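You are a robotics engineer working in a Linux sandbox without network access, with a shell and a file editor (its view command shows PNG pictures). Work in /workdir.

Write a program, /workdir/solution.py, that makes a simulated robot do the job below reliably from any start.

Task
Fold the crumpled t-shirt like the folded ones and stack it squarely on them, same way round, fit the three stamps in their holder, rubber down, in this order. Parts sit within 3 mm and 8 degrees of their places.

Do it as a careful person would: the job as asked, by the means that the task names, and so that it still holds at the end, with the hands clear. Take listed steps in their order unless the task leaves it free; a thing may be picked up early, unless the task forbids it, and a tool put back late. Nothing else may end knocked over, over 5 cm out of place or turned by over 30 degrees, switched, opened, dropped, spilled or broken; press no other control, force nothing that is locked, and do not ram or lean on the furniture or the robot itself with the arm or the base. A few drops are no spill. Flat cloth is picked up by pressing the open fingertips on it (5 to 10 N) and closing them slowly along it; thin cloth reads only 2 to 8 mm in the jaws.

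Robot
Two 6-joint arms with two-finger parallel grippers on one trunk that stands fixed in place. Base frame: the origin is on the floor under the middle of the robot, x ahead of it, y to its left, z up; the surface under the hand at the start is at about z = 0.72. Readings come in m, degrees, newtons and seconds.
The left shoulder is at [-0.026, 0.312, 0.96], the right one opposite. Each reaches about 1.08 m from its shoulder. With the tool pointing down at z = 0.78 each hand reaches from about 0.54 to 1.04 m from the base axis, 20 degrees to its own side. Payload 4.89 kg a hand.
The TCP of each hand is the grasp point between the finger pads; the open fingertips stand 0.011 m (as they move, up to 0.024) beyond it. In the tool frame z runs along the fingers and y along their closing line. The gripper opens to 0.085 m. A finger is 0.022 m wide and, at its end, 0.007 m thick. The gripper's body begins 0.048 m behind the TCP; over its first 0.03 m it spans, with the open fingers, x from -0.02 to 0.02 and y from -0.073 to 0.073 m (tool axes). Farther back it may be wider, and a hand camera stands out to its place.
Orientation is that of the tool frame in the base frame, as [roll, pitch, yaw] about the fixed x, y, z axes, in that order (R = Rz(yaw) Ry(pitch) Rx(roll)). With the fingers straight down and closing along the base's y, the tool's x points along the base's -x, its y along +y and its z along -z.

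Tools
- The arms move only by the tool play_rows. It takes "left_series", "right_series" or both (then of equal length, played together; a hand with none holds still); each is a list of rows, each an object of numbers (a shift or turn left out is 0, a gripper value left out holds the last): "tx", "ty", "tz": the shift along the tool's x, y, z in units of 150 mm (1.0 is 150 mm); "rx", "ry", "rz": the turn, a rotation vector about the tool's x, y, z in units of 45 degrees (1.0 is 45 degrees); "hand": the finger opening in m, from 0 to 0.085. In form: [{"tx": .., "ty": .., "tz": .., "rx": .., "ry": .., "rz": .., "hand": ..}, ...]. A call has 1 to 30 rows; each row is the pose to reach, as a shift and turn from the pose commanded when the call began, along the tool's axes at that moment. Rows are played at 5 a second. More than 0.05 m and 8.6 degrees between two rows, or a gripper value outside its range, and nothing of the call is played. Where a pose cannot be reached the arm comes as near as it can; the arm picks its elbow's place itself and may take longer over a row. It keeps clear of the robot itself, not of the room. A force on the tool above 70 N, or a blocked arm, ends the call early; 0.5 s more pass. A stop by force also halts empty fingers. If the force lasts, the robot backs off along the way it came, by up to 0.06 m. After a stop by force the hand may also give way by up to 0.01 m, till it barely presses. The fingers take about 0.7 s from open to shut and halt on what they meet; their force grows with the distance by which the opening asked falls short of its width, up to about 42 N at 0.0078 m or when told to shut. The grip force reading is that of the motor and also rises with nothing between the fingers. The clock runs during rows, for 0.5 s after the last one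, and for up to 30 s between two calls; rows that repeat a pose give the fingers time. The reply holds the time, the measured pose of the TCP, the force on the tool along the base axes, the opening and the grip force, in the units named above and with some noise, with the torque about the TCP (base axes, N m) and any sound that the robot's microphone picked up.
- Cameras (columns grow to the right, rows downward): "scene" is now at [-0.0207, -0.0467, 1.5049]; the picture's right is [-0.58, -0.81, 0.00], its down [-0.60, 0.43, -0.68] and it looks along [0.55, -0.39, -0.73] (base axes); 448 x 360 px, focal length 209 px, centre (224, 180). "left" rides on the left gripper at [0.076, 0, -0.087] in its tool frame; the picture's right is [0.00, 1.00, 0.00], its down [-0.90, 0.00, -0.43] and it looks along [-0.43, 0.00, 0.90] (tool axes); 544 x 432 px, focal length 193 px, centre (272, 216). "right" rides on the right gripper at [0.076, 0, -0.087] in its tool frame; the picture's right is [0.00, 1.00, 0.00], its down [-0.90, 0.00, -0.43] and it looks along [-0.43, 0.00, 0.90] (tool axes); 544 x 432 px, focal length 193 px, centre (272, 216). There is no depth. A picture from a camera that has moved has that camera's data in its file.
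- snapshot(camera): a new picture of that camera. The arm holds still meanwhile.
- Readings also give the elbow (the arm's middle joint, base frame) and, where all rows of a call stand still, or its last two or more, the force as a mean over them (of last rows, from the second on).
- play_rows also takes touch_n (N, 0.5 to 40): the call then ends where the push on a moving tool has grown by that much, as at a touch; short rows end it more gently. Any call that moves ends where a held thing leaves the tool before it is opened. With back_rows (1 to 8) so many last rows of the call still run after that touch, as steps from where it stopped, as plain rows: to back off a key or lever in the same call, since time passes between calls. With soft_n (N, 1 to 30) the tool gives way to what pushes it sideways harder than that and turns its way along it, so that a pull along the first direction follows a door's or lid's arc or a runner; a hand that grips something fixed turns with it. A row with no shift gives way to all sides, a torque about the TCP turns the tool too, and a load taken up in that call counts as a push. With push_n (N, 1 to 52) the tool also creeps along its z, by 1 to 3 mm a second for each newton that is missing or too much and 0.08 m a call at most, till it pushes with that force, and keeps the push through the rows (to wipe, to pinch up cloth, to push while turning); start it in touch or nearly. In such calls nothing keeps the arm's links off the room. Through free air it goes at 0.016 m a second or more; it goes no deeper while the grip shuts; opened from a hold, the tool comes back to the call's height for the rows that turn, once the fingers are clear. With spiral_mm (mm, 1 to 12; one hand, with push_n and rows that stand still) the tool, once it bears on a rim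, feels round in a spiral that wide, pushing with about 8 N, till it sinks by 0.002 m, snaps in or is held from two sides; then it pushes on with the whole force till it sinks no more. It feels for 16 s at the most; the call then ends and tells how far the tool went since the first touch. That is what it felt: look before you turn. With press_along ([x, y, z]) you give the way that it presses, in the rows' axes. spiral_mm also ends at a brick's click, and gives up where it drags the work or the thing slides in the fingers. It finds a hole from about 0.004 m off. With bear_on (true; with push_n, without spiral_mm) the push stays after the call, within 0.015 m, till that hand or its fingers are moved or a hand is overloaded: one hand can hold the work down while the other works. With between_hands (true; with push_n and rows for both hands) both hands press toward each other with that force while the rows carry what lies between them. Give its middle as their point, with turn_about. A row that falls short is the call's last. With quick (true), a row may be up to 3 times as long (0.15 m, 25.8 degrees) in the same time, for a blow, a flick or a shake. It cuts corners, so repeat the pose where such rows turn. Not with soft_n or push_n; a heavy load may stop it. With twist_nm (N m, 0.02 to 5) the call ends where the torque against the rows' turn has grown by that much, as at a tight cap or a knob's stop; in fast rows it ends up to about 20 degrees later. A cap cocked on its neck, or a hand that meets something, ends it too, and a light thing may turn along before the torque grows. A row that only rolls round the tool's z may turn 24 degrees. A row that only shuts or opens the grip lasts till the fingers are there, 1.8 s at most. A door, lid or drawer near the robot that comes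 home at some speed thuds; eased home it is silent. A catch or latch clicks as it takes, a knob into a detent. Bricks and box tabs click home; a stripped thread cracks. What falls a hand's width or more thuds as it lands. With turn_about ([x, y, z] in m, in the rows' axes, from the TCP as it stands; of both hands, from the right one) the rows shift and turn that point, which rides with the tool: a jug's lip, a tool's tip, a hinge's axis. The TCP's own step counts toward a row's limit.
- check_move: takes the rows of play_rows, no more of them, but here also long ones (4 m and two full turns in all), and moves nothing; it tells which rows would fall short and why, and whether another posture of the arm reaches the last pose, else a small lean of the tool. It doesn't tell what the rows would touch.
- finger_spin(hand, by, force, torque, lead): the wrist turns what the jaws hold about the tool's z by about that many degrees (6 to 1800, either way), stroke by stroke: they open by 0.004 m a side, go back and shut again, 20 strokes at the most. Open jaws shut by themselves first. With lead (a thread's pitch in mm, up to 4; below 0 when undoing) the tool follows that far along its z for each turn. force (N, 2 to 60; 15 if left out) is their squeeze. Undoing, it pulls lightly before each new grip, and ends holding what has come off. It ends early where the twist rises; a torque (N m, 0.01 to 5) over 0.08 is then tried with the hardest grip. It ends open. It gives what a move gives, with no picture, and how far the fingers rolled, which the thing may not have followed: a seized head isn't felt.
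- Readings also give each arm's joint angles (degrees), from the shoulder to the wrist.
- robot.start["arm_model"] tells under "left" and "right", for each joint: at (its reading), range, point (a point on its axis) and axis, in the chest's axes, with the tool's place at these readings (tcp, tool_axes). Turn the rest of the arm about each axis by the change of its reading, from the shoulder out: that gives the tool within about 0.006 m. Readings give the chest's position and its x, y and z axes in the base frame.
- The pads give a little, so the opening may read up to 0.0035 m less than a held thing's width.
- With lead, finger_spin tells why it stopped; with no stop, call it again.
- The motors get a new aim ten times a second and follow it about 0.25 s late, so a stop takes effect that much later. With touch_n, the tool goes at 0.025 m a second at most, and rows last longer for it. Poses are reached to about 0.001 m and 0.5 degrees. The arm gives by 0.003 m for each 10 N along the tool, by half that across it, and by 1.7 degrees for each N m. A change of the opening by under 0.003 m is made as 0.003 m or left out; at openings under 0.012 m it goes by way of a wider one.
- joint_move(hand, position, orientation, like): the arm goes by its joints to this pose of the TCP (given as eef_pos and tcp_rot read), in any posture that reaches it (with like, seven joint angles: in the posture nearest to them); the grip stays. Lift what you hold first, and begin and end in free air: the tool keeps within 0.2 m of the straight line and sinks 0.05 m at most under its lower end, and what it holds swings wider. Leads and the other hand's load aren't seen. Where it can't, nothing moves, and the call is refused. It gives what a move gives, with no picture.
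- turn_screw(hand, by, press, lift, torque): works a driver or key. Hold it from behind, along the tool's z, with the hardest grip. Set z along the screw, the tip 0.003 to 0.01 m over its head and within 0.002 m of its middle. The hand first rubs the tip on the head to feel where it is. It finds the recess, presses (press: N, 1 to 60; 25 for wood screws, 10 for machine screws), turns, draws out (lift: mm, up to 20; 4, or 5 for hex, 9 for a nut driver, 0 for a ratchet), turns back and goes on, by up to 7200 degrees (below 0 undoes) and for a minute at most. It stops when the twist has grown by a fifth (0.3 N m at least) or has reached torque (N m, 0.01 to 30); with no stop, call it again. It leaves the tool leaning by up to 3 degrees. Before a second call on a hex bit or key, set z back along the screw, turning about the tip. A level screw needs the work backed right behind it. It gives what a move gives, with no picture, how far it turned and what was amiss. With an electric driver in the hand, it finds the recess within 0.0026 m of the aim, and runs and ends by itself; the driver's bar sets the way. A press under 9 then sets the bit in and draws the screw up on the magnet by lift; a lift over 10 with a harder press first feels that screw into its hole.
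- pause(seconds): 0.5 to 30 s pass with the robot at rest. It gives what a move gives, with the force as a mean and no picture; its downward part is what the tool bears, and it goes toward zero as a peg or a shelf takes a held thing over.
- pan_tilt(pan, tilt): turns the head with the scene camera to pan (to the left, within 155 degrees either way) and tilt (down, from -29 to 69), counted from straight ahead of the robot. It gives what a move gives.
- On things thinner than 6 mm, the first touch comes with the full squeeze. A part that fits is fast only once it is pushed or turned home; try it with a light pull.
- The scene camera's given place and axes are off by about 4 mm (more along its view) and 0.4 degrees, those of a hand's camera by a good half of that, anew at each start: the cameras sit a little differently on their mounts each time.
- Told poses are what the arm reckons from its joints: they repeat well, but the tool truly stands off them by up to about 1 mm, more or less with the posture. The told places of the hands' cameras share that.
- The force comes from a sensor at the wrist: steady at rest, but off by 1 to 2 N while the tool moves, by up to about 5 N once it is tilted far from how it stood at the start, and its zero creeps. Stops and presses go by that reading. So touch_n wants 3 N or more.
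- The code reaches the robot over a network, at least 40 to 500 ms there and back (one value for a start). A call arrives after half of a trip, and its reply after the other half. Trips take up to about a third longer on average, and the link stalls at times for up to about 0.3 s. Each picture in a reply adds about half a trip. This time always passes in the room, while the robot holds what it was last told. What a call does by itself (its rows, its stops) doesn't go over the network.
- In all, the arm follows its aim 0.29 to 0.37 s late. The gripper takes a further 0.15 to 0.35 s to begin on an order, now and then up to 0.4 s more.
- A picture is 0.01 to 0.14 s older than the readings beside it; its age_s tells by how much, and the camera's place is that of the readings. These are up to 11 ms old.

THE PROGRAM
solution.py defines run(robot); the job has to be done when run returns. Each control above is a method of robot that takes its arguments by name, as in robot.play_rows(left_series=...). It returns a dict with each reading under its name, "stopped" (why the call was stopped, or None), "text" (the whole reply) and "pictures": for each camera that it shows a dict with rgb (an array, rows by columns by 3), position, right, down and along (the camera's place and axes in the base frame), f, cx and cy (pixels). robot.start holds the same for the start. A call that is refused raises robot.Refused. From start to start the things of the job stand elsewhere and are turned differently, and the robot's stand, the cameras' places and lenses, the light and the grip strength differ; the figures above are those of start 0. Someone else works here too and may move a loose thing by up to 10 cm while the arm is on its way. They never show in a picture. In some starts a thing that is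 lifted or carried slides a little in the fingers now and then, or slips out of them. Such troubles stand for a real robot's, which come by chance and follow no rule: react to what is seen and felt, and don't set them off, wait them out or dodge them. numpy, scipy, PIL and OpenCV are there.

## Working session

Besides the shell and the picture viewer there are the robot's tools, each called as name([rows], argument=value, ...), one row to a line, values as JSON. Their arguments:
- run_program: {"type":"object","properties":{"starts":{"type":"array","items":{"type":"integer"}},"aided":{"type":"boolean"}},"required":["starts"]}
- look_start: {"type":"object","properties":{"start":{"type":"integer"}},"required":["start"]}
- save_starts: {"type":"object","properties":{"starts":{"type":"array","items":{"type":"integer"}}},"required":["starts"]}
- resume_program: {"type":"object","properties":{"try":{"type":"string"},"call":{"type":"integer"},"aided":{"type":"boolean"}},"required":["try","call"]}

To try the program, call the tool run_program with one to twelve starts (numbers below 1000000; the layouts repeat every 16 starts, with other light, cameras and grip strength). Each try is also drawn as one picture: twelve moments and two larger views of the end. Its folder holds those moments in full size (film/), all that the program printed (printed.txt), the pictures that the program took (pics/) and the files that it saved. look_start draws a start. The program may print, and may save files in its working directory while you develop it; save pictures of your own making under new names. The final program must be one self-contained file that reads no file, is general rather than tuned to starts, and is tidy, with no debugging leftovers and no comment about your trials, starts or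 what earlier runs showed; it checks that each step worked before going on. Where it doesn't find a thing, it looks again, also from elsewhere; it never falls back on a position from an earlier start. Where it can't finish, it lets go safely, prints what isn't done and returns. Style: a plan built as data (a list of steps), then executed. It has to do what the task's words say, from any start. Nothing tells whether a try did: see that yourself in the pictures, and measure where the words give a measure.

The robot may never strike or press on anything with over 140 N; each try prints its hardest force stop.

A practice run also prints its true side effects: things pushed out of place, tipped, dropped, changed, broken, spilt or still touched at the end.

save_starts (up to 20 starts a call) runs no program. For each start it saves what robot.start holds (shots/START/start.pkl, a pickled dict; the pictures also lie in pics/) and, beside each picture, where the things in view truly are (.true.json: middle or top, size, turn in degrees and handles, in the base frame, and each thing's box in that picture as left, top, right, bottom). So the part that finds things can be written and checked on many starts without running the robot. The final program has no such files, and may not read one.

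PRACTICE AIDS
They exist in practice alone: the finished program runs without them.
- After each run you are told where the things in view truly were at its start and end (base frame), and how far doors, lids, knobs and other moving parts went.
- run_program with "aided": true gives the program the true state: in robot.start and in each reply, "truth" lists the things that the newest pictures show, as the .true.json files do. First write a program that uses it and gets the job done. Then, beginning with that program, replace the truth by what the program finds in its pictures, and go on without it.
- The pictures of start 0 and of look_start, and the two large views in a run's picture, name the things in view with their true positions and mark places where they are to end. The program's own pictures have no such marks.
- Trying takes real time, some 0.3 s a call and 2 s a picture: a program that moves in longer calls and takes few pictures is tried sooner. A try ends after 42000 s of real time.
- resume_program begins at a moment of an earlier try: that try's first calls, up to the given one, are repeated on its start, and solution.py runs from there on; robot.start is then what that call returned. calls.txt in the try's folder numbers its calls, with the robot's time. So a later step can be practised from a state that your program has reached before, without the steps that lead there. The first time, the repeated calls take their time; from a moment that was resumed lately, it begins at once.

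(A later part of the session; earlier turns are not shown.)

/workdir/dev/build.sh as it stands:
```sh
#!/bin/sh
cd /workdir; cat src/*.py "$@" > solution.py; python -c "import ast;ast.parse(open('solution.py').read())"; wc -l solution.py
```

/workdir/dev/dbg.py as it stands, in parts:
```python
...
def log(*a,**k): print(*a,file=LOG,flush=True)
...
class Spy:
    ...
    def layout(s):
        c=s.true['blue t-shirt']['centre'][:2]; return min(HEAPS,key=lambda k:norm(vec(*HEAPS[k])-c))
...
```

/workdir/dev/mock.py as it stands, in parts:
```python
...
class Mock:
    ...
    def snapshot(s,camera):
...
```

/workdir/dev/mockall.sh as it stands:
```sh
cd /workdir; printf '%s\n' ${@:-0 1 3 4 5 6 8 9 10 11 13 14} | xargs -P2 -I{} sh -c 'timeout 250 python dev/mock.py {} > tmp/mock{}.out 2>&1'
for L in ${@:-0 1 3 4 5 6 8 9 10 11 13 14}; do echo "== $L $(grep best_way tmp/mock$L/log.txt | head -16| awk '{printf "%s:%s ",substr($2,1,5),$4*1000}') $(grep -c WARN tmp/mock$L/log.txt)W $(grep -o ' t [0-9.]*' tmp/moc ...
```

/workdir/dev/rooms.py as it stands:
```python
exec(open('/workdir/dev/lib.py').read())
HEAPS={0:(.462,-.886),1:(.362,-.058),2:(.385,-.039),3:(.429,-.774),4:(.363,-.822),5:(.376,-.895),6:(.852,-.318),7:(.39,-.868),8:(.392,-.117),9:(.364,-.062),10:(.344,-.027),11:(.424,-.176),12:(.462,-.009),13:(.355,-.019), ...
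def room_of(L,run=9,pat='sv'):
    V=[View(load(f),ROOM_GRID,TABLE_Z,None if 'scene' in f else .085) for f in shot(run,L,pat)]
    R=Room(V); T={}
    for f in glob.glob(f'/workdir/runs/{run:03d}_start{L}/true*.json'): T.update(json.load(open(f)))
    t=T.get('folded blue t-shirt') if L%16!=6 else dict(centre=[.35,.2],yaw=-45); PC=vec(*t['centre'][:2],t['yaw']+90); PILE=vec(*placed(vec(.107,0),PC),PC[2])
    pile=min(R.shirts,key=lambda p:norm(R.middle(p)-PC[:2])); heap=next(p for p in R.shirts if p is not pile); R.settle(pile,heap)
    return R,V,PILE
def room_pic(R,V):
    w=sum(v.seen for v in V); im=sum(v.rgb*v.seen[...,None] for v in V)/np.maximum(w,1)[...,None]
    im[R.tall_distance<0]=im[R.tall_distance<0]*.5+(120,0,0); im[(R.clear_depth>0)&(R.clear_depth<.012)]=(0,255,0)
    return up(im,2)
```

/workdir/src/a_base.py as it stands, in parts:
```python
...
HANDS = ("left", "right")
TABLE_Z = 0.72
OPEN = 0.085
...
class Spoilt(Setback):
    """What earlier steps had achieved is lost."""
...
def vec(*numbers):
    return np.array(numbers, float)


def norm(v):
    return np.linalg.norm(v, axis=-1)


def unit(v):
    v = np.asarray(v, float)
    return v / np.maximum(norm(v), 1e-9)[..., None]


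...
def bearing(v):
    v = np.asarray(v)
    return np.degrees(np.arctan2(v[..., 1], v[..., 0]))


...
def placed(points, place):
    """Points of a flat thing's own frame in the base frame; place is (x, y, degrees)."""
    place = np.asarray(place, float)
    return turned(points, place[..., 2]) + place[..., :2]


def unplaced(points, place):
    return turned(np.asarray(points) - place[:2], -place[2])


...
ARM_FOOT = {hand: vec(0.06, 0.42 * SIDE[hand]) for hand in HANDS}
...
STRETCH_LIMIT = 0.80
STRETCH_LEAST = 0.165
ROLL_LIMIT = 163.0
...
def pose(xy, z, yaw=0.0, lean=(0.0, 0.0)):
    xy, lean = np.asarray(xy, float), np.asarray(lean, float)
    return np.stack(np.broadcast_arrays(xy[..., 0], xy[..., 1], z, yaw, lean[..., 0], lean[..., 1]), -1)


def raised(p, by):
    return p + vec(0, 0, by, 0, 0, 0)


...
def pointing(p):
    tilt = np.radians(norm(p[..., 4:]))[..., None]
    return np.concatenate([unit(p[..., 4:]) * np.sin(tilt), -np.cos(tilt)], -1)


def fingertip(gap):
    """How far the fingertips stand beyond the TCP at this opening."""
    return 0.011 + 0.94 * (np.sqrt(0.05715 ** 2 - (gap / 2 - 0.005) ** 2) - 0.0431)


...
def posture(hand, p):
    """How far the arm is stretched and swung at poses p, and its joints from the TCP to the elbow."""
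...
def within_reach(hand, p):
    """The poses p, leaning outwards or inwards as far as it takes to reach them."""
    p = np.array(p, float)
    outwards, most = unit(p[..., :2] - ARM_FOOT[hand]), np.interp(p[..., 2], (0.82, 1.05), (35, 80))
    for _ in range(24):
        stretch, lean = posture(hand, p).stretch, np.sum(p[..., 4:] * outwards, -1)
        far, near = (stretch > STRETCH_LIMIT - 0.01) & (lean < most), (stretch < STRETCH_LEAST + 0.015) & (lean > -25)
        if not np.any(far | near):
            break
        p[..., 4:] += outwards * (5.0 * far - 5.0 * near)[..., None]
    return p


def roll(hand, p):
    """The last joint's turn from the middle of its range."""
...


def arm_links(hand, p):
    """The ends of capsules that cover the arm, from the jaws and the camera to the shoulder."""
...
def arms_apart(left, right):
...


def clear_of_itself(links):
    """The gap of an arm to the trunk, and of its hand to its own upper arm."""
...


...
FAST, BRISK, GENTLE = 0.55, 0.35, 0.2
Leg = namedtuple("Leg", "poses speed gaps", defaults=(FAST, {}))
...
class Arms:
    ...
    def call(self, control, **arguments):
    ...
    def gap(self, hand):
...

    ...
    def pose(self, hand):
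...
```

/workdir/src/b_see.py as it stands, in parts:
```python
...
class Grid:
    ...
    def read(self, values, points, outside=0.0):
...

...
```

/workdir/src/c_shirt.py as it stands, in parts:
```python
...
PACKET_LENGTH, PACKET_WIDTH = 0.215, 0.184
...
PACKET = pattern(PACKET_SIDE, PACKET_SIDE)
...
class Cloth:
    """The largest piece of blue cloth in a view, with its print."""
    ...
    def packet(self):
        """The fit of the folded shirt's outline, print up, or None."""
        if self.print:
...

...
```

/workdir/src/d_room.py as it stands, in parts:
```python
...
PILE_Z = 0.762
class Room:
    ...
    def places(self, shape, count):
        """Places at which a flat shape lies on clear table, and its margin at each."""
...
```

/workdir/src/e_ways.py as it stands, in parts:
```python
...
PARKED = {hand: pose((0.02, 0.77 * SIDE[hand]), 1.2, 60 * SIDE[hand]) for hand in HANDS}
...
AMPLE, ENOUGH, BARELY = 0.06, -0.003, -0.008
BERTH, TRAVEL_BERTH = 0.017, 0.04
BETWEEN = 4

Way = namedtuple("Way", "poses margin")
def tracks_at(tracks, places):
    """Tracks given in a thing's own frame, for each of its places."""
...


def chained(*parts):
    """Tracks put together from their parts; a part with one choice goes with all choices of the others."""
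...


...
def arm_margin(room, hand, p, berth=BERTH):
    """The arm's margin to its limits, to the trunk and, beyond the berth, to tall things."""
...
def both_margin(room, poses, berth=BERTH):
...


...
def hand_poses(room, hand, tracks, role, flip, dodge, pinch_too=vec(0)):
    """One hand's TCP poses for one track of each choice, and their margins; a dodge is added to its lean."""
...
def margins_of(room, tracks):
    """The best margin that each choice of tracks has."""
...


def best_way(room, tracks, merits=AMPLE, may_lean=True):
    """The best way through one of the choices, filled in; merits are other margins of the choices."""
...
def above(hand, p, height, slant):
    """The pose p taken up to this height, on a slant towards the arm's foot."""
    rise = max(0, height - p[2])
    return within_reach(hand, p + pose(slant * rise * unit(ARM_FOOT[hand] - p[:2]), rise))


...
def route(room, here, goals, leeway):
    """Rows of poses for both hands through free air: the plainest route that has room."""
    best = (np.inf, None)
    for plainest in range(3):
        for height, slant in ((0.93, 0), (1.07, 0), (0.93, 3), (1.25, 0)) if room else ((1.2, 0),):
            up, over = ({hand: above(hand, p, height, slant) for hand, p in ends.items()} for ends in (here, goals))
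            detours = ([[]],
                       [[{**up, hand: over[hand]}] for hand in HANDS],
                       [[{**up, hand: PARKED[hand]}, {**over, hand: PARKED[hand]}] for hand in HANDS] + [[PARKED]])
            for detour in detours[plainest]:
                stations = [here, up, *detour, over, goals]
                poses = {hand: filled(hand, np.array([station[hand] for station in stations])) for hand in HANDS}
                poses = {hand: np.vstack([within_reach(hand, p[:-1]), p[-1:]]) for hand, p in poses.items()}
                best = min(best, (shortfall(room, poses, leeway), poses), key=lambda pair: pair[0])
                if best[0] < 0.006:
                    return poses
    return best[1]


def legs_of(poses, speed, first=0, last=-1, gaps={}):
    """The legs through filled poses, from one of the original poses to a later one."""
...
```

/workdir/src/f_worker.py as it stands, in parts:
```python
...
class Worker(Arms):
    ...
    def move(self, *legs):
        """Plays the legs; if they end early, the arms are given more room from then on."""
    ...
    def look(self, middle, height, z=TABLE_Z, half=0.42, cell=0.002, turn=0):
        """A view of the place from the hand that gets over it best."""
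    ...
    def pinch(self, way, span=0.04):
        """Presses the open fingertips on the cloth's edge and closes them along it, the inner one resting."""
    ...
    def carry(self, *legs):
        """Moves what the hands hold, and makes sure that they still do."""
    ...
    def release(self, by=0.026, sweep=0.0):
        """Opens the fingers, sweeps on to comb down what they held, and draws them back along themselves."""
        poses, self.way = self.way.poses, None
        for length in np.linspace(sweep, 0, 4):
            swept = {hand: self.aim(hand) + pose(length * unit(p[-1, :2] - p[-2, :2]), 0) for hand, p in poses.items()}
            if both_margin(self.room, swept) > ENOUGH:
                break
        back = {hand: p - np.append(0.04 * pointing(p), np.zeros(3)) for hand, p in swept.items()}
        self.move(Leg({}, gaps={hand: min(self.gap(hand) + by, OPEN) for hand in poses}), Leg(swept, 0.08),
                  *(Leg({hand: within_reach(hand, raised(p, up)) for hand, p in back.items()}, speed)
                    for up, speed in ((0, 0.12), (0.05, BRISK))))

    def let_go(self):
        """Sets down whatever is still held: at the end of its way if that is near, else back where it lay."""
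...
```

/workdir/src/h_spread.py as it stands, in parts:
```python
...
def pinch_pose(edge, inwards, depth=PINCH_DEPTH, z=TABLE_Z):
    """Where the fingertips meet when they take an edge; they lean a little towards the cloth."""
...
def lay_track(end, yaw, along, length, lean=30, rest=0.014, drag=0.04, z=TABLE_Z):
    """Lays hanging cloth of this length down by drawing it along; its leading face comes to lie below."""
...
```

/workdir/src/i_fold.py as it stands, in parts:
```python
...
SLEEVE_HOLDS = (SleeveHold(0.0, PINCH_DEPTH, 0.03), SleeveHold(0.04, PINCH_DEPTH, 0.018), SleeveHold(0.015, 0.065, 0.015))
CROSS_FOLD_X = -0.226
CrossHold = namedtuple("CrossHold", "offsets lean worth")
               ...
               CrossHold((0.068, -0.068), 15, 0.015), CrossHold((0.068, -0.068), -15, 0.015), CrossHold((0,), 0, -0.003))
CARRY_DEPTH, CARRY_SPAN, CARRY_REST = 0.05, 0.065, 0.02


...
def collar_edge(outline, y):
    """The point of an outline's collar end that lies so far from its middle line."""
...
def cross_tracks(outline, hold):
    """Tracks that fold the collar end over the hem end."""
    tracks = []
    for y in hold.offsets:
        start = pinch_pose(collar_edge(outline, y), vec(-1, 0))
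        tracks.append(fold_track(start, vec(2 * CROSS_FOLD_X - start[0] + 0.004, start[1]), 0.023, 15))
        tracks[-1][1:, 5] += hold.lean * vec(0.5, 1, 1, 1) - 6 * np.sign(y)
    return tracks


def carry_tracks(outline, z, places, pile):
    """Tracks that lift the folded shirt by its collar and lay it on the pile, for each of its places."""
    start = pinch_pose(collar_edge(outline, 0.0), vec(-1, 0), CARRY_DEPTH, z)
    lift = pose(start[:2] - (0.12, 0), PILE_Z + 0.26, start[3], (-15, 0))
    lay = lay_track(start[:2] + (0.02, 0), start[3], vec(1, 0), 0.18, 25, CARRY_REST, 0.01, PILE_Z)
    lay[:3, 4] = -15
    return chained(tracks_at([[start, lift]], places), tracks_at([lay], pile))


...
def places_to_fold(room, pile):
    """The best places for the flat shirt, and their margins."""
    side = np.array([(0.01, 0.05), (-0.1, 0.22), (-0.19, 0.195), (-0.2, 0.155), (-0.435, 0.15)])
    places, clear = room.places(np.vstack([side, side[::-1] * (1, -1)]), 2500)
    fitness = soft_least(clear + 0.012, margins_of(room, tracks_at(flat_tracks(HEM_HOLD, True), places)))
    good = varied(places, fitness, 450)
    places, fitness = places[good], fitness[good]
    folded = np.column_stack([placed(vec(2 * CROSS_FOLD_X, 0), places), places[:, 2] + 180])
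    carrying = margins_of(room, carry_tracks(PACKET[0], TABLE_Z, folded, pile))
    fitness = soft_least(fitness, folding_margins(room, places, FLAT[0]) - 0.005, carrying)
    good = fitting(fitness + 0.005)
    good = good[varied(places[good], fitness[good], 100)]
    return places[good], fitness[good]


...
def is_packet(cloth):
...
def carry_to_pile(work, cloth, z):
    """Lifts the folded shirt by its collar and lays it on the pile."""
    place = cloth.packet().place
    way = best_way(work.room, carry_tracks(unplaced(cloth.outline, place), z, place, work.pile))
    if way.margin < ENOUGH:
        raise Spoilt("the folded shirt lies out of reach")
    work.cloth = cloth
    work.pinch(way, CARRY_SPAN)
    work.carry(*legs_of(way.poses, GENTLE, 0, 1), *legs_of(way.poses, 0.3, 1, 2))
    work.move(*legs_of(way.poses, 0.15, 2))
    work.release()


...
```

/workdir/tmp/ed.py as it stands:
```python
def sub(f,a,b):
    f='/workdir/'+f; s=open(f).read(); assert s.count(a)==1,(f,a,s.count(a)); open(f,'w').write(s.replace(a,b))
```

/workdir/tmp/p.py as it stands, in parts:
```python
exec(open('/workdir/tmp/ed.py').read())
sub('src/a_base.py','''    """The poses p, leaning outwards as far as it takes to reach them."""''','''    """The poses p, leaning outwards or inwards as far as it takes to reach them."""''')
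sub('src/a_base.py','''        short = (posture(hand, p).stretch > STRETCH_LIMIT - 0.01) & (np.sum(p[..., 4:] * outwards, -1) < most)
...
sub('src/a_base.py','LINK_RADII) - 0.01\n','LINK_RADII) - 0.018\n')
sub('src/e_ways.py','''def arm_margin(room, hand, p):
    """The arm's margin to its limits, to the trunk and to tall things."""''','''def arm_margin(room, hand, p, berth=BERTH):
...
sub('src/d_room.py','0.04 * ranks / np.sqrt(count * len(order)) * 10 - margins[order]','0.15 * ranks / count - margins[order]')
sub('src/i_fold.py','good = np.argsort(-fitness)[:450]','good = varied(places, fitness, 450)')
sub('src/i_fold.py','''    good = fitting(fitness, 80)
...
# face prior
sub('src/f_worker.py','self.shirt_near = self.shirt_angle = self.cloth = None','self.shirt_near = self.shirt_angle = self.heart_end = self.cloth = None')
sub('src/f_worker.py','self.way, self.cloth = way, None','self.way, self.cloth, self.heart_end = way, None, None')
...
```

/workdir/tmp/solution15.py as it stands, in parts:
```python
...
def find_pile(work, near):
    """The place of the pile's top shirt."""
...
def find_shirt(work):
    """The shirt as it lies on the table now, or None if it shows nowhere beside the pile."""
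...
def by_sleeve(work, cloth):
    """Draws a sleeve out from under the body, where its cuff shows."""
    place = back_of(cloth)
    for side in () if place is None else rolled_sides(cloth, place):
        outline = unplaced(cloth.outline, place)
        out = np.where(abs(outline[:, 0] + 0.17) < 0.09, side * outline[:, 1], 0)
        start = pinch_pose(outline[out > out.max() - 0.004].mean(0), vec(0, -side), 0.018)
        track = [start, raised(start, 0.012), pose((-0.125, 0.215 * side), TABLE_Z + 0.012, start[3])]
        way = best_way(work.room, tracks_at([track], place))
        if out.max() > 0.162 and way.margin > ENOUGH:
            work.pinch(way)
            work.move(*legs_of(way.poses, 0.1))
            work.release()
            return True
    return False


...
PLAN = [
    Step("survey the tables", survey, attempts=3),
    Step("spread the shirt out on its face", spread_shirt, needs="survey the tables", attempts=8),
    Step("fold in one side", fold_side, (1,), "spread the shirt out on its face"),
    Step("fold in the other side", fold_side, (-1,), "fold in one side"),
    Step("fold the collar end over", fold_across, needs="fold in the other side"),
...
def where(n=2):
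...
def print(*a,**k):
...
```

```bash
cd /workdir && cat tmp/t3.py; N=8 K=.0025 python dev/seq.py 15 1 10 && cp tmp/a.png tmp/b.png && N=8 python dev/stk.py 15 1 10 && python -c "
import cv2,numpy as np
a=cv2.imread('/workdir/tmp/b.png');b=cv2.imread('/workdir/tmp/a.png');W=max(a.shape[1],b.shape[1])
cv2.imwrite('/workdir/tmp/a.png',np.vstack([cv2.copyMakeBorder(i,0,0,0,W-i.shape[1],0) for i in (a,b)]))" && echo ok
```

```text
exec(open('/workdir/dev/lib.py').read())
ims=[]
class G2:
    def __init__(s,pl,lo,hi,c): g=Grid(lo,hi,c); s.own=g; s.points=placed(g.points,pl); s.cell=c
for d in sorted(glob.glob('/workdir/runs/01[245]_start*')):
    fs=sorted(glob.glob(d+'/s*find_shirt*png')); T=[truth(f).get('blue t-shirt',{}) for f in fs]
    for i in range(2,len(fs)):
        if .24<T[i].get('lies_open',0)<.31 and .44<T[i-1]['lies_open']<.6 and T[i-2]['lies_open']>.5:
            k=max([j for j in range(i) if T[j]['lies_open']>.78] or [i-3])
            for j in (k,i-1,i):
                p=load(fs[j]); q=load(fs[i-1])['own'] if j>k else p['own']; pl=vec(*q[4,:2],bearing(q[4,:2]-q[:2,:2].mean(0)))
                g=G2(pl,(-.47,-.2),(.03,.2),.00185) if j==k else G2(pl,(-.47,-.13),(.03,.13),.00185); im=up(View(p,g,.735).rgb)
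                for w,col in zip(p['own'][:4],((255,0,0),(255,128,0),(0,255,0),(0,255,255))): dots(im,g.own,unplaced(w[:2],pl),col,1,2)
                ims.append(label(im,'%s %.0f'%(d[-10:].replace('start',''),1000*T[j]['top_z']-720)))
rows=[np.hstack(ims[i:i+3]) for i in range(0,len(ims),3)]; save(rows,4)
ok
```

View /workdir/tmp/a.png

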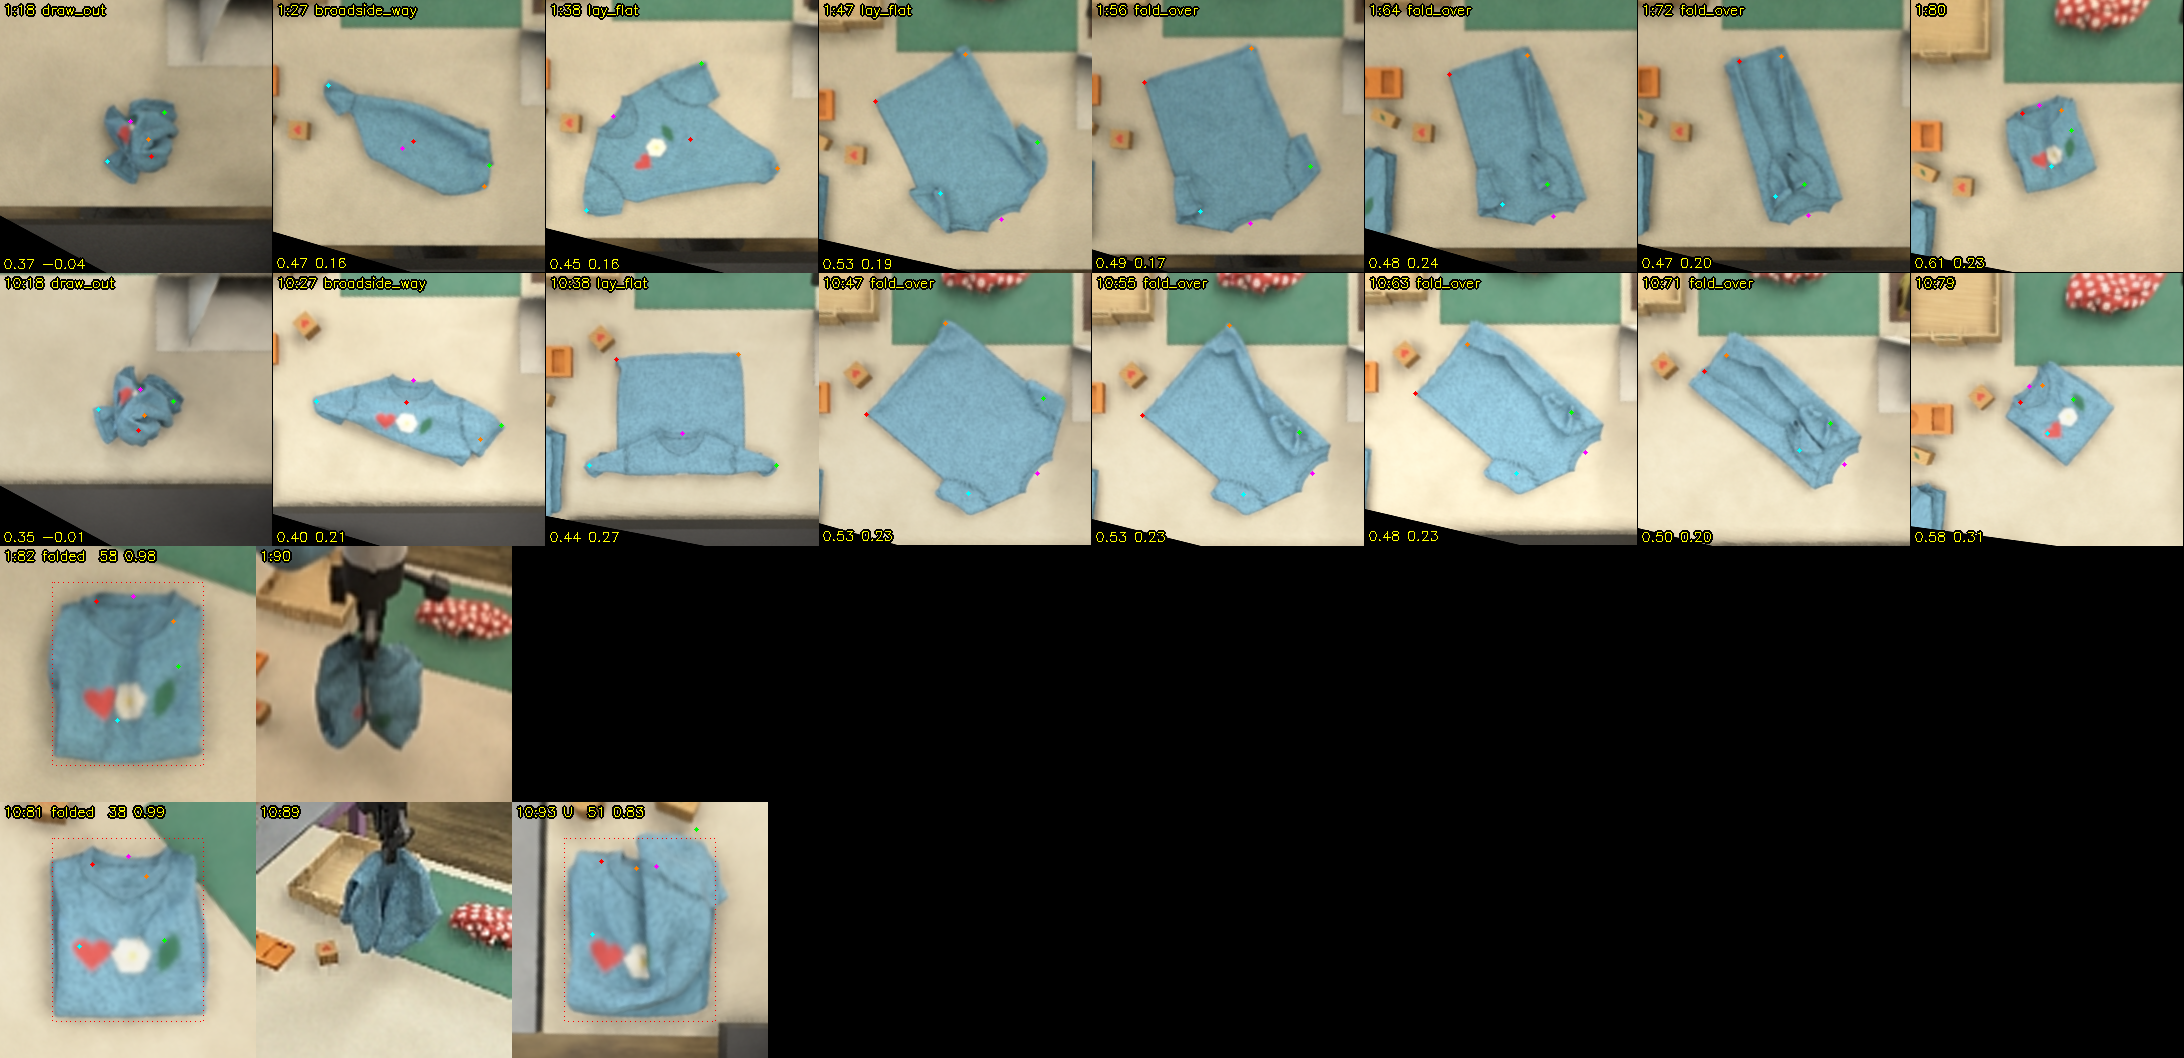

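```bash
cd /workdir && python - <<'E'
exec(open('/workdir/tmp/ed.py').read())
sub('src/i_fold.py','CROSS_FOLD_X = -0.226','CROSS_FOLD_X = -0.232')
sub('src/i_fold.py','''CARRY_DEPTH, CARRY_SPAN, CARRY_REST = 0.05, 0.065, 0.02
''','''CarryHold = namedtuple("CarryHold", "offsets depth worth")
CARRY_HOLDS = (CarryHold((0.066, -0.066), 0.045, AMPLE), CarryHold((0,), 0.05, 0.004))
CARRY_SPAN, CARRY_REST = 0.06, 0.02
''')
sub('src/i_fold.py','''vec(2 * CROSS_FOLD_X - start[0] + 0.004, start[1]), 0.023, 15))''','''vec(2 * CROSS_FOLD_X - start[0] + 0.004, 1.04 * start[1]), 0.023, 15))''')
sub('src/i_fold.py','''def carry_tracks(outline, z, places, pile):
    """Tracks that lift the folded shirt by its collar and lay it on the pile, for each of its places."""
    start = pinch_pose(collar_edge(outline, 0.0), vec(-1, 0), CARRY_DEPTH, z)
    lift = pose(start[:2] - (0.12, 0), PILE_Z + 0.26, start[3], (-15, 0))
    lay = lay_track(start[:2] + (0.02, 0), start[3], vec(1, 0), 0.18, 25, CARRY_REST, 0.01, PILE_Z)
    lay[:3, 4] = -15
    return chained(tracks_at([[start, lift]], places), tracks_at([lay], pile))
''','''def carry_tracks(outline, z, places, pile, hold):
    """Tracks that lift the folded shirt by its collar end and lay it on the pile, for each of its places."""
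    lifts, lays = [], []
    for y in hold.offsets:
        start = pinch_pose(collar_edge(outline, y), vec(-1, 0), hold.depth, z)
        taut = start[:2] * (1, 1.03)
        lifts.append([start, pose(taut - (0.12, 0), PILE_Z + 0.23, start[3], (-15, 0))])
        lays.append(lay_track(taut + (0.008, 0), start[3], vec(1, 0), 0.17, 20, CARRY_REST, 0.01, PILE_Z))
        lays[-1][:3, 4] = -15
    return chained(tracks_at(lifts, places), tracks_at(lays, pile))
''')
sub('src/i_fold.py','''    carrying = margins_of(room, carry_tracks(PACKET[0], TABLE_Z, folded, pile))
''','''    carrying = np.max([np.minimum(margins_of(room, carry_tracks(PACKET[0], TABLE_Z, folded, pile, hold)), hold.worth)
                       for hold in CARRY_HOLDS], 0)
''')
sub('src/i_fold.py','''    way = best_way(work.room, carry_tracks(unplaced(cloth.outline, place), z, place, work.pile))
    if way.margin < ENOUGH:
        raise Spoilt("the folded shirt lies out of reach")
''','''    outline = unplaced(cloth.outline, place)
    ways = (best_way(work.room, carry_tracks(outline, z, place, work.pile, hold)) for hold in CARRY_HOLDS)
    way = next((way for way in ways if way.margin > ENOUGH), None)
    if not way:
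        raise Spoilt("the folded shirt lies out of reach")
''')
sub('src/i_fold.py','''    work.move(*legs_of(way.poses, 0.15, 2))
    work.release()''','''    work.move(*legs_of(way.poses, 0.15, 2))
    work.release(sweep=0.035)''')
sub('src/a_base.py','np.interp(p[..., 2], (0.82, 1.05), (35, 80))','np.interp(p[..., 2], (0.77, 0.8, 1.05), (35, 55, 80))')
sub('src/f_worker.py','''        self.move(Leg({}, gaps={hand: min(self.gap(hand) + by, OPEN) for hand in poses}), Leg(swept, 0.08),
                  *(Leg({hand: within_reach(hand, raised(p, up)) for hand, p in back.items()}, speed)
                    for up, speed in ((0, 0.12), (0.05, BRISK))))
''','''        back, up = ({hand: within_reach(hand, raised(p, rise)) for hand, p in back.items()} for rise in (0, 0.05))
        self.move(Leg({}, gaps={hand: min(self.gap(hand) + by, OPEN) for hand in poses}), Leg(swept, 0.08),
                  Leg(back, 0.12), Leg(up if both_margin(self.room, up) > ENOUGH else back, BRISK))
''')
E
cat > tmp/t7.py <<'E'
exec(open('/workdir/dev/rooms.py').read())
def why(room,poses):
    P={**PARKED,**poses}; T={'apart':arms_apart(P['left'],P['right'])}
    for h,p in poses.items():
        st=posture(h,p).stretch; m=arm_margin(room,h,p)
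        T.update({h[0]+'far':STRETCH_LIMIT+.01-st,h[0]+'near':st-STRETCH_LEAST,h[0]+'roll':.002*(ROLL_LIMIT-abs(roll(h,p))),h[0]+'self':clear_of_itself(arm_links(h,p)),h[0]+'tall':np.where(m<arm_margin(None,h,p),m,1.)})
    return ','.join('%s@%.1f:%.0f'%(k,T[k].argmin()/BETWEEN,T[k].min()*1000) for k in sorted(T,key=lambda k:T[k].min())[:3])
for L in map(int,sys.argv[1:]):
    R,V,P=room_of(L)
    w=best_way(R,carry_tracks(PACKET[0],PILE_Z,P,P,CARRY_HOLDS[0])[:,:,2:][:,:,[0,0,1,2,3,4]]+np.array([1]+[0]*5)[None,None,:,None]*vec(.08,0,0,0,0,0)*0)
    T=carry_tracks(PACKET[0],PILE_Z,P,P,CARRY_HOLDS[0])[0]
    best=[]
    for fl in (0,180):
      for fr in (0,180):
        ps={}
        for role,(h,f) in enumerate((('left',fl),('right',fr))):
            ps[h]=hand_poses(R,h,T[None],role,f,vec(0,0))[0][0,2:]
        best.append((both_margin(R,ps).min(),ps))
    m,ps=max(best,key=lambda b:b[0]); print(L,'%.3f'%m,why(R,ps),norm(ps['right'][:,4:]).round(0))
E
python tmp/t7.py 0 1 6 8 10 11 14 13
```

```text
0 0.031 apart@0.5:31,lself@0.5:76,rself@0.0:92 [15. 15. 15. 14. 20.]
1 -0.059 apart@0.0:-59,rself@0.0:-32,rroll@0.0:13 [31. 31. 30. 29. 42.]
6 0.031 apart@1.0:31,lnear@0.8:57,rself@0.5:62 [15. 15. 15. 14. 20.]
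8 -0.012 rself@0.0:-12,apart@0.0:-4,rfar@0.2:30 [25. 21. 25. 24. 36.]
10 -0.105 apart@0.0:-105,rself@0.0:-52,rfar@1.0:36 [41. 41. 40. 44. 62.]
11 -0.012 rself@0.0:-12,apart@0.0:-4,rfar@0.5:28 [26. 22. 21. 24. 33.]
14 -0.043 apart@0.2:-43,rself@0.0:-30,rroll@0.0:20 [26. 26. 25. 24. 33.]
13 -0.119 apart@0.0:-119,rself@1.0:-27,rfar@1.0:-26 [79. 74. 68. 63. 62.]
```

```bash
cd /workdir && cat >> tmp/t7.py <<'E'
E
python - <<'E'
import sys; sys.argv=['x']
exec(open('/workdir/tmp/t7.py').read())
for L in (1,8,10,14):
    R,V,P=room_of(L)
    T=carry_tracks(PACKET[0],PILE_Z,P,P,CARRY_HOLDS[0])[0]
    for k in range(2,7):
        best=[]
        LX,LY,DZ=np.meshgrid(np.arange(-60,21,10),np.arange(0,71,10),np.arange(-40,41,20)); 
        for fl in (0,180):
          for fr in (0,180):
           for ll in ((0,0),(0,-20),(-20,-20),(15,-15)):
            ps={}
            tip=np.repeat(T[1,k][None],LX.size,0); tip[:,4]=LX.ravel(); tip[:,5]=LY.ravel(); tip[:,3]+=fr+DZ.ravel(); tip[:,:3]-=fingertip(0)*pointing(tip); tip[:,3]-=360*np.round(roll('right',tip)/360)
            l=T[0,k].copy(); l[4:]+=ll; l[3]+=fl; l[:3]-=fingertip(0)*pointing(l); l[3]-=360*np.round(roll('left',l)/360)
            m=both_margin(R,{'left':np.broadcast_to(l,tip.shape),'right':tip}); i=np.argmax(np.minimum(m,.01)-1e-5*norm(tip[:,4:])-1e-5*abs(DZ.ravel())); best.append((m[i],{'left':l[None],'right':tip[i][None]}))
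        m,ps=max(best,key=lambda b:b[0]); print(L,k,'%.3f'%m,why(R,ps),ps['right'].round(2),ps['left'][0,3:].round())
E
```

```text
1 2 0.012 rfar@0.0:12,apart@0.0:22,rroll@0.0:26 [[  0.22   0.52   0.99 -89.   -40.    30.  ]] [ 91. -35. -20.]
1 3 0.016 apart@0.0:16,rfar@0.0:20,rroll@0.0:35 [[  0.25   0.52   0.93 -89.   -60.    40.  ]] [ 91. -15.  -0.]
1 4 0.017 apart@0.0:17,rfar@0.0:18,rroll@0.0:38 [[  0.29   0.52   0.88 -89.   -50.    40.  ]] [ 91.   0. -15.]
1 5 0.024 apart@0.0:24,rroll@0.0:33,rfar@0.0:49 [[  0.33   0.52   0.83 -89.   -20.    40.  ]] [ 91. -14.  -0.]
1 6 0.021 apart@0.0:21,rfar@0.0:48,rself@0.0:55 [[ 0.39  0.52  0.8  91.    0.   40.  ]] [ 91.  -5. -15.]
8 2 0.016 apart@0.0:16,rfar@0.0:36,rroll@0.0:39 [[  0.27   0.48   0.99 -87.   -40.    30.  ]] [ 93. -15.  -1.]
8 3 0.016 apart@0.0:16,rfar@0.0:36,rself@0.0:61 [[  0.29   0.48   0.94  93.   -40.    30.  ]] [ 93. -15.  -1.]
8 4 0.025 rself@0.0:25,rfar@0.0:30,apart@0.0:40 [[  0.33   0.48   0.89  93.   -10.    20.  ]] [-87. -15.  -1.]
8 5 0.019 apart@0.0:19,rroll@0.0:36,rself@0.0:42 [[  0.37   0.48   0.83 -87.     0.    40.  ]] [ 93. -14.  -1.]
8 6 0.021 rfar@0.0:21,apart@0.0:35,rself@0.0:47 [[ 0.43  0.49  0.8  93.   10.   20.  ]] [ 93. -20.  -1.]
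10 2 -0.009 apart@0.0:-9,rfar@0.0:-6,rroll@0.0:24 [[  0.18   0.57   0.98 -89.   -60.    40.  ]] [ 91. -35. -20.]
10 3 -0.003 rfar@0.0:-3,apart@0.0:2,rroll@0.0:27 [[  0.2    0.57   0.93 -89.   -60.    50.  ]] [ 91. -35. -20.]
10 4 0.008 apart@0.0:8,rfar@0.0:22,rself@0.0:51 [[  0.24   0.57   0.87 111.   -40.    60.  ]] [ 91. -35. -20.]
10 5 0.021 rfar@0.0:21,apart@0.0:22,rself@0.0:55 [[  0.28   0.57   0.82  91.   -30.    50.  ]] [ 91. -34. -20.]
10 6 0.023 rfar@0.0:23,apart@0.0:29,rself@0.0:54 [[  0.34   0.57   0.8   91.   -10.    50.  ]] [ 91. -20.  -0.]
14 2 0.007 apart@0.0:7,rfar@0.0:11,rroll@0.0:40 [[  0.23   0.49   0.98 -86.   -60.    30.  ]] [ 94. -35. -21.]
14 3 0.007 rfar@0.0:7,apart@0.0:10,rroll@0.0:42 [[  0.25   0.49   0.93 -86.   -60.    30.  ]] [ 94. -35. -21.]
14 4 0.015 apart@0.0:15,rfar@0.0:17,rself@0.0:25 [[  0.28   0.5    0.89 -86.   -20.    20.  ]] [-86. -15.  -1.]
14 5 0.035 apart@0.0:35,rfar@0.0:43,rself@0.0:52 [[  0.33   0.5    0.83  94.   -20.    30.  ]] [ 94. -34. -21.]
14 6 0.027 apart@0.0:27,rfar@0.0:43,rself@0.0:48 [[ 0.39  0.5   0.8  94.    0.   30.  ]] [ 94. -20.  -1.]
```

```bash
cd /workdir && cat > dev/e11.py <<'E'

CAP=122
ORDERS={0:'two drag saw two wiggle buckle two',4:'saw two base two oversaw drag two',9:'drag saw wiggle buckle base oversaw drag',13:'saw drag buckle wiggle oversaw base saw',
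 11:'wiggle saw drag base buckle oversaw wiggle',12:'oversaw base saw drag wiggle buckle saw'}
def vtracks(outline,z0,place,target,v):
    if v=='two': return carry_tracks(outline,z0,place,target,CARRY_HOLDS[0]),1
    z1=PILE_Z; start=pinch_pose(collar_edge(outline,0.),vec(-1,0),.05,z0); s=start[:2]; y=start[3]
    first=[start,pose(s-(.12,0),PILE_Z+.23,y,(-15,0))]
    if 'over' in v: first=[start,pose(s-(.05,0),z0+.065,y),pose(s-(.15,0),z0+.12,y,(15,0)),pose(s-(.2,0),z0+.15,y,(15,0)),pose(s-(.18,0),PILE_Z+.23,y)]
    e=vec(-.05,0); lay=lay_track(e,y,vec(1,0),.17,20,CARRY_REST,.01,z1); lay[:3,4]=-15
    P=lambda x,z,l=-15,d=0:pose((x,d),z1+z,y,(l,0))
    if v=='drag': lay=np.array([P(-.265,.21,0),P(-.265,.115,0),P(-.2,.075,-5),P(-.12,.04,-15),lay[-1]])
    if v=='wiggle': lay=np.vstack([lay[:2],P(-.195,.125,d=.04),P(-.18,.115,d=-.04),P(-.16,.095,d=.035),P(-.14,.07,d=-.025),lay[3:]])
    if v=='buckle': lay=np.vstack([lay[:2],P(-.205,.12),P(-.185,.075),lay[3:]])
    if 'saw' in v: lay=np.vstack([lay,P(-.085,.016,-20,.008),lay[-1],P(-.085,.016,-20,-.008),lay[-1],P(-.085,.016,-20),lay[-1]])
    return chained(tracks_at([first],place),tracks_at([lay],target)),len(first)-1
def peek(work):
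    p=work.pose(next(iter(work.way.poses))); work.call('pan_tilt',pan=float(np.clip(bearing(p[:2]),-70,70)),tilt=48); work.snapshot('scene')
def vcarry(work,cloth,z0,target,v):
    place=cloth.packet().place; o=unplaced(cloth.outline,place)
    for v in (v,'saw','base'):
        T,n=vtracks(o,z0,place,target,v); way=best_way(work.room,T)
        if way.margin>ENOUGH: break
    log('VARIANT',v,z0,way.margin)
    work.check_cloth_unmoved=lambda h:None; work.cloth=cloth; work.pinch(way,CARRY_SPAN)
    work.carry(*legs_of(way.poses,GENTLE,0,n),*legs_of(way.poses,.3,n,n+1))
    if z0==TABLE_Z: peek(work)
    work.move(*legs_of(way.poses,.15,n+1)); work.release(sweep=.035); return v
def seen(work,tag,target,z1):
    c=Cloth(work.look(placed(vec(-PACKET_LENGTH/2,0),target),0.3,z1+.02,0.19,0.0015)); sh=SPY.true['blue t-shirt']; f=c.packet()
    o=unplaced(c.outline,target); log('SEEN',SPY.n,tag,target.round(4).tolist(),z1,'x %.3f %.3f y %.3f %.3f'%(o[:,0].min(),o[:,0].max(),o[:,1].min(),o[:,1].max()),'thick %.0f'%((sh['top_z']-z1)*1000),'share %.2f'%(f.share if f else 0))
    log('   corners',unplaced(np.array(sh['corners']+[sh['neck']])[:,:2],target).round(3).tolist(),SPY.true.get('folded blue t-shirt'))
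    return c
def stack_shirt(work):
    cloth=find_shirt(work)
    if not is_packet(cloth): raise Spoilt("the shirt has come unfolded")
    home=cloth.packet().place; cloth=seen(work,'folded',home,TABLE_Z)
    work.pile=find_pile(work,placed(vec(-PACKET_LENGTH/2,0),work.pile)); z0=TABLE_Z
    for k,v in enumerate(ORDERS.get(LAYOUT,ORDERS[13]).split()):
        try:
            v=vcarry(work,cloth,z0,work.pile,v); z0=PILE_Z; cloth=seen(work,v,work.pile,z0)
            if not cloth.print: break
        except Setback as e: log('treat',e); work.let_go(); break
def setup(spy):
    global LAYOUT; LAYOUT=spy.layout()
PLAN[5]=PLAN[5]._replace(action=stack_shirt); PLAN=PLAN[:6]+PLAN[-1:]
E
sed -i "s/elif 'vcarry' in who: .*/elif 'vcarry' in who: SH.update(place=PILE,z=.777)/" dev/mock.py
sh dev/build.sh dev/dbg.py dev/e11.py && NOISE=1 SEED=3 sh dev/mockall.sh 0 4 9 13 11 10; for L in 0 4 9 13 11 10; do echo $L $(grep VARIANT tmp/mock$L/log.txt | awk '{printf "%s:%.0f ",$2,$4*1000}'); done
```

```text
1880 solution.py
== 0 draw_:32 broad:72 lay_f:27 fold_:40 fold_:18 fold_:24 vcarr:-100 vcarr:58 vcarr:80 vcarr:116 vcarr:34 vcarr:115 vcarr:108 vcarr:34  0W  t 300.4
== 4 draw_:28 broad:29 lay_f:26 fold_:33 fold_:-96 fold_:-107 fold_:85 fold_:-26 fold_:-90 fold_:88 fold_:19 vcarr:65 vcarr:33 vcarr:116 vcarr:33 vcarr:75  0W  t 307.8
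== 9 draw_:52 broad:10 lay_f:21 fold_:-101 fold_:-99 fold_:7 fold_:-17 fold_:-16 fold_:103 fold_:-42 fold_:-15 fold_:-42 fold_:-15 fold_:4 fold_:11 fold_:-1  1W  t 303.6
== 13 draw_:48 broad:16 lay_f:21 fold_:-62 fold_:-62 fold_:8 fold_:-21 fold_:2 fold_:-38 fold_:-38 fold_:0 fold_:-26 fold_:-15 fold_:-26 fold_:-26 fold_:101  0W  t 287.6
== 11 draw_:67 broad:29 lay_f:23 fold_:-34 fold_:-101 fold_:23 fold_:11 fold_:50 fold_:2 vcarr:37 vcarr:44 vcarr:48 vcarr:44 vcarr:44 vcarr:29 vcarr:44  0W  t 292.4
== 10 draw_:66 broad:31 lay_f:21 fold_:-16 fold_:8 fold_:-71 fold_:-83 fold_:47 fold_:-13 fold_:-13 fold_:5 fold_:10 vcarr:29 vcarr:85 vcarr:57 vcarr:55  4W  t 294.2
0 saw:58 drag:80 saw:116 two:34 wiggle:115 buckle:108 two:34
4 saw:65 two:33 base:116 two:33 oversaw:75 drag:84 two:33
9 drag:18 saw:136 wiggle:131 buckle:135 base:136 oversaw:56 drag:76
13 saw:34 drag:76 buckle:135 wiggle:131 oversaw:53 base:136 saw:136
11 wiggle:37 saw:44 drag:48 base:44 buckle:44 oversaw:29 wiggle:44
10 saw:29 drag:85 buckle:57 wiggle:55 oversaw:85 base:57 saw:57
```

```bash
cd /workdir && for L in 0 4 9 13 11 10; do grep places_to_fold tmp/mock$L/log.txt | cut -c1-150; done; grep 'vcarry best_way' tmp/mock0/log.txt | head -1 | cut -c1-300; grep -B2 WARN tmp/mock9/log.txt tmp/mock10/log.txt | cut -c1-220;  grep -E 'lay_flat best_way|fold_over best_way' tmp/mock0/log.txt | cut -c1-300
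```

```text
  # places_to_fold folding_margins 0.027 cpu 23.6
  # survey places_to_fold [  0.339   0.273 170.   ] [ 0.004 -0.004] cpu 37.0
  # places_to_fold folding_margins 0.022 cpu 24.0
  # survey places_to_fold [  0.339   0.337 170.   ] [ 0.002 -0.006] cpu 36.9
  # places_to_fold folding_margins 0.003 cpu 31.4
  # survey places_to_fold [   0.379   -0.028 -110.   ] [-0.01  -0.021] cpu 38.3
  # places_to_fold folding_margins 0.002 cpu 31.1
  # survey places_to_fold [   0.289    0.019 -140.   ] [-0.012 -0.023] cpu 38.5
  # places_to_fold folding_margins 0.021 cpu 24.0
  # survey places_to_fold [   0.41    -0.076 -120.   ] [-0.002 -0.003] cpu 40.1
  # places_to_fold folding_margins 0.015 cpu 30.7
  # survey places_to_fold [   0.347    0.025 -130.   ] [-0.004 -0.013] cpu 45.7
  # vcarry best_way -0.100 rfar@0.0:-80,apart@0.0:-17 {'left': ([0.71, 0.39, 0.75, -66.15], [0.43, -0.08, 0.8, -89.1, -20.0, -0.32]), 'right': ([0.77, 0.27, 0.75, -66.15], [0.43, -0.22, 0.8, -89.1, -20.0, -0.32])} cpu 0.1
tmp/mock9/log.txt-  # fold_over best_way -0.015 rself@0.0:5,rtall@4.0:30 {'right': ([0.26, 0.19, 0.75, 71.43], [0.44, 0.13, 0.76, 71.43, -12.44, 9.55])} cpu 0.1
tmp/mock9/log.txt-  # fold_over best_way 0.004 rself@0.0:11,rtall@4.0:36 {'right': ([0.27, 0.16, 0.75, 71.43], [0.41, 0.12, 0.76, 71.43, -28.44, -22.45])} cpu 0.1
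tmp/mock9/log.txt:WARN margin right 12 [ 0.332 -0.459  1.057  9.695 -0.518 -6.539] -0.016111085185506406 -0.016111085185506406
--
tmp/mock10/log.txt-46 lay_down left=13 right=13 real 0 t 80.0  l [0.5376, 0.3902, 0.7546] F[0.0, 0.0, 0.0] g0.004/0.0 r [0.3027, 0.2915, 0.7531] F[0.0, 0.0, 0.0] g0.004/0.1
tmp/mock10/log.txt-47 release left=7 right=7 real 0 t 82.4  l [0.5198, 0.439, 0.794] F[0.0, 0.0, 0.0] g0.03/0.0 r [0.285, 0.3184, 0.79] F[0.0, 0.0, 0.0] g0.03/0.1
tmp/mock10/log.txt:WARN apart 0 -0.0224541965926812
tmp/mock10/log.txt:WARN apart 1 -0.034558959840339305
--
tmp/mock10/log.txt-78 fold_over left=14 right=14 real 0 t 150.6  l [0.4815, 0.3853, 0.7651] F[0.0, 0.0, 0.0] g0.004/0.0 r [0.3392, 0.3216, 0.7651] F[0.0, 0.0, 0.0] g0.004/0.1
tmp/mock10/log.txt-79 release left=7 right=7 real 0 t 153.0  l [0.4794, 0.434, 0.8019] F[0.0, 0.0, 0.0] g0.03/0.0 r [0.3178, 0.3455, 0.802] F[0.0, 0.0, 0.0] g0.03/0.1
tmp/mock10/log.txt:WARN apart 0 -0.011575184382101082
tmp/mock10/log.txt:WARN apart 1 -0.020203154875406713
  # lay_flat best_way 0.027 rfar@1.0:27,lself@1.8:53 {'left': ([0.5, 0.49, 0.75, 79.57], [0.73, 0.47, 0.75, 110.0, -9.4, -3.42]), 'right': ([0.46, 0.25, 0.75, 79.57], [0.8, 0.22, 0.75, 110.0, 20.89, 22.7])} cpu 0.7
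  # fold_over best_way 0.040 rfar@4.0:40,ltall@0.0:49 {'right': ([0.59, 0.04, 0.75, 23.78], [0.5, 0.25, 0.76, 23.78, 12.1, -27.45]), 'left': ([0.82, 0.23, 0.75, 23.78], [0.79, 0.3, 0.76, 23.78, 12.1, -27.45])} cpu 0.3
  # fold_over best_way 0.018 apart@1.8:30,rfar@0.0:33 {'right': ([0.43, 0.41, 0.75, 23.76], [0.52, 0.2, 0.76, 23.76, 3.91, 27.46]), 'left': ([0.72, 0.45, 0.75, 23.76], [0.76, 0.38, 0.76, 23.76, -12.09, 27.46])} cpu 0.2
  # fold_over best_way 0.024 rfar@2.0:24,apart@0.0:38 {'right': ([0.47, 0.13, 0.75, 114.0], [0.79, 0.27, 0.76, 113.12, 20.36, 33.6]), 'left': ([0.41, 0.26, 0.75, -66.0], [0.75, 0.42, 0.77, -65.13, -11.22, -11.69])} cpu 0.3
```

```bash
cd /workdir && python - <<'E'
exec(open('/workdir/tmp/ed.py').read())
sub('src/i_fold.py','CarryHold((0,), 0.05, 0.004)','CarryHold((0,), 0.05, 0.03)')
sub('src/e_ways.py','''        for height, slant in ((0.93, 0), (1.07, 0), (0.93, 3), (1.25, 0)) if room else ((1.2, 0),):
            up, over = ({hand: above(hand, p, height, slant) for hand, p in ends.items()} for ends in (here, goals))
''','''        for height, slanting in RISES if room else RISES[-1:]:
            up, over = ({hand: above(hand, p, height, 3 * (hand in slanting)) for hand, p in ends.items()}
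                        for ends in (here, goals))
''')
sub('src/e_ways.py','''BETWEEN = 4
''','''RISES = ((0.93, ()), (1.07, ()), (0.93, HANDS[:1]), (0.93, HANDS[1:]), (0.93, HANDS), (1.23, ()))
BETWEEN = 4
''')
E
sh dev/build.sh dev/dbg.py dev/e11.py && NOISE=1 SEED=3 sh dev/mockall.sh 9 10;  grep -B2 WARN tmp/mock9/log.txt tmp/mock10/log.txt | cut -c1-220; grep -A1 'WARN margin' tmp/mock9/log.txt | cut -c1-200
```

```text
1882 solution.py
== 9 draw_:52 broad:10 lay_f:21 fold_:-101 fold_:-99 fold_:7 fold_:-17 fold_:-16 fold_:103 fold_:-42 fold_:-15 fold_:-42 fold_:-15 fold_:4 fold_:11 fold_:-1  1W  t 303.6
== 10 draw_:66 broad:31 lay_f:21 fold_:-16 fold_:8 fold_:-71 fold_:-83 fold_:47 fold_:-13 fold_:-13 fold_:5 fold_:10 vcarr:29 vcarr:85 vcarr:57 vcarr:55  0W  t 292.6
tmp/mock9/log.txt-  # fold_over best_way -0.015 rself@0.0:5,rtall@4.0:30 {'right': ([0.26, 0.19, 0.75, 71.43], [0.44, 0.13, 0.76, 71.43, -12.44, 9.55])} cpu 0.2
tmp/mock9/log.txt-  # fold_over best_way 0.004 rself@0.0:11,rtall@4.0:36 {'right': ([0.27, 0.16, 0.75, 71.43], [0.41, 0.12, 0.76, 71.43, -28.44, -22.45])} cpu 0.2
tmp/mock9/log.txt:WARN margin right 12 [ 0.332 -0.459  1.057  9.695 -0.518 -6.539] -0.016111085185506406 -0.016111085185506406
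WARN margin right 12 [ 0.332 -0.459  1.057  9.695 -0.518 -6.539] -0.016111085185506406 -0.016111085185506406
64 pinch left=23 right=23 real 0 t 118.4  l [0.02, 0.77, 1.2] F[0.0, 0.0, 0.0] g0.085/0.1 r [0.2537, 0.1671, 0.7968] F[0.0, 0.0, 0.0] g0.04/0.1
```

```bash
cd /workdir && python - <<'E'
exec(open('/workdir/tmp/ed.py').read())
sub('src/e_ways.py','''    rise = max(0, height - p[2])
    return within_reach(hand, p + pose(slant * rise * unit(ARM_FOOT[hand] - p[:2]), rise))
''','''    rise, inwards = max(0, height - p[2]), ARM_FOOT[hand] - p[:2]
    return within_reach(hand, p + pose(np.clip(norm(inwards) - 0.38, 0, slant * rise) * unit(inwards), rise))
''')
E
sh dev/build.sh dev/dbg.py dev/e11.py && NOISE=1 SEED=3 sh dev/mockall.sh 9 13
```

```text
1882 solution.py
== 9 draw_:52 broad:10 lay_f:21 fold_:-101 fold_:-99 fold_:7 fold_:-17 fold_:-16 fold_:103 fold_:-42 fold_:-15 fold_:-42 fold_:-15 fold_:4 fold_:11 fold_:-1  0W  t 302.4
== 13 draw_:48 broad:16 lay_f:13 fold_:29 fold_:-14 fold_:-17 fold_:-16 fold_:8 fold_:26 fold_:-2 fold_:-3 fold_:5 vcarr:68 vcarr:76 vcarr:135 vcarr:131  0W  t 292.8
```

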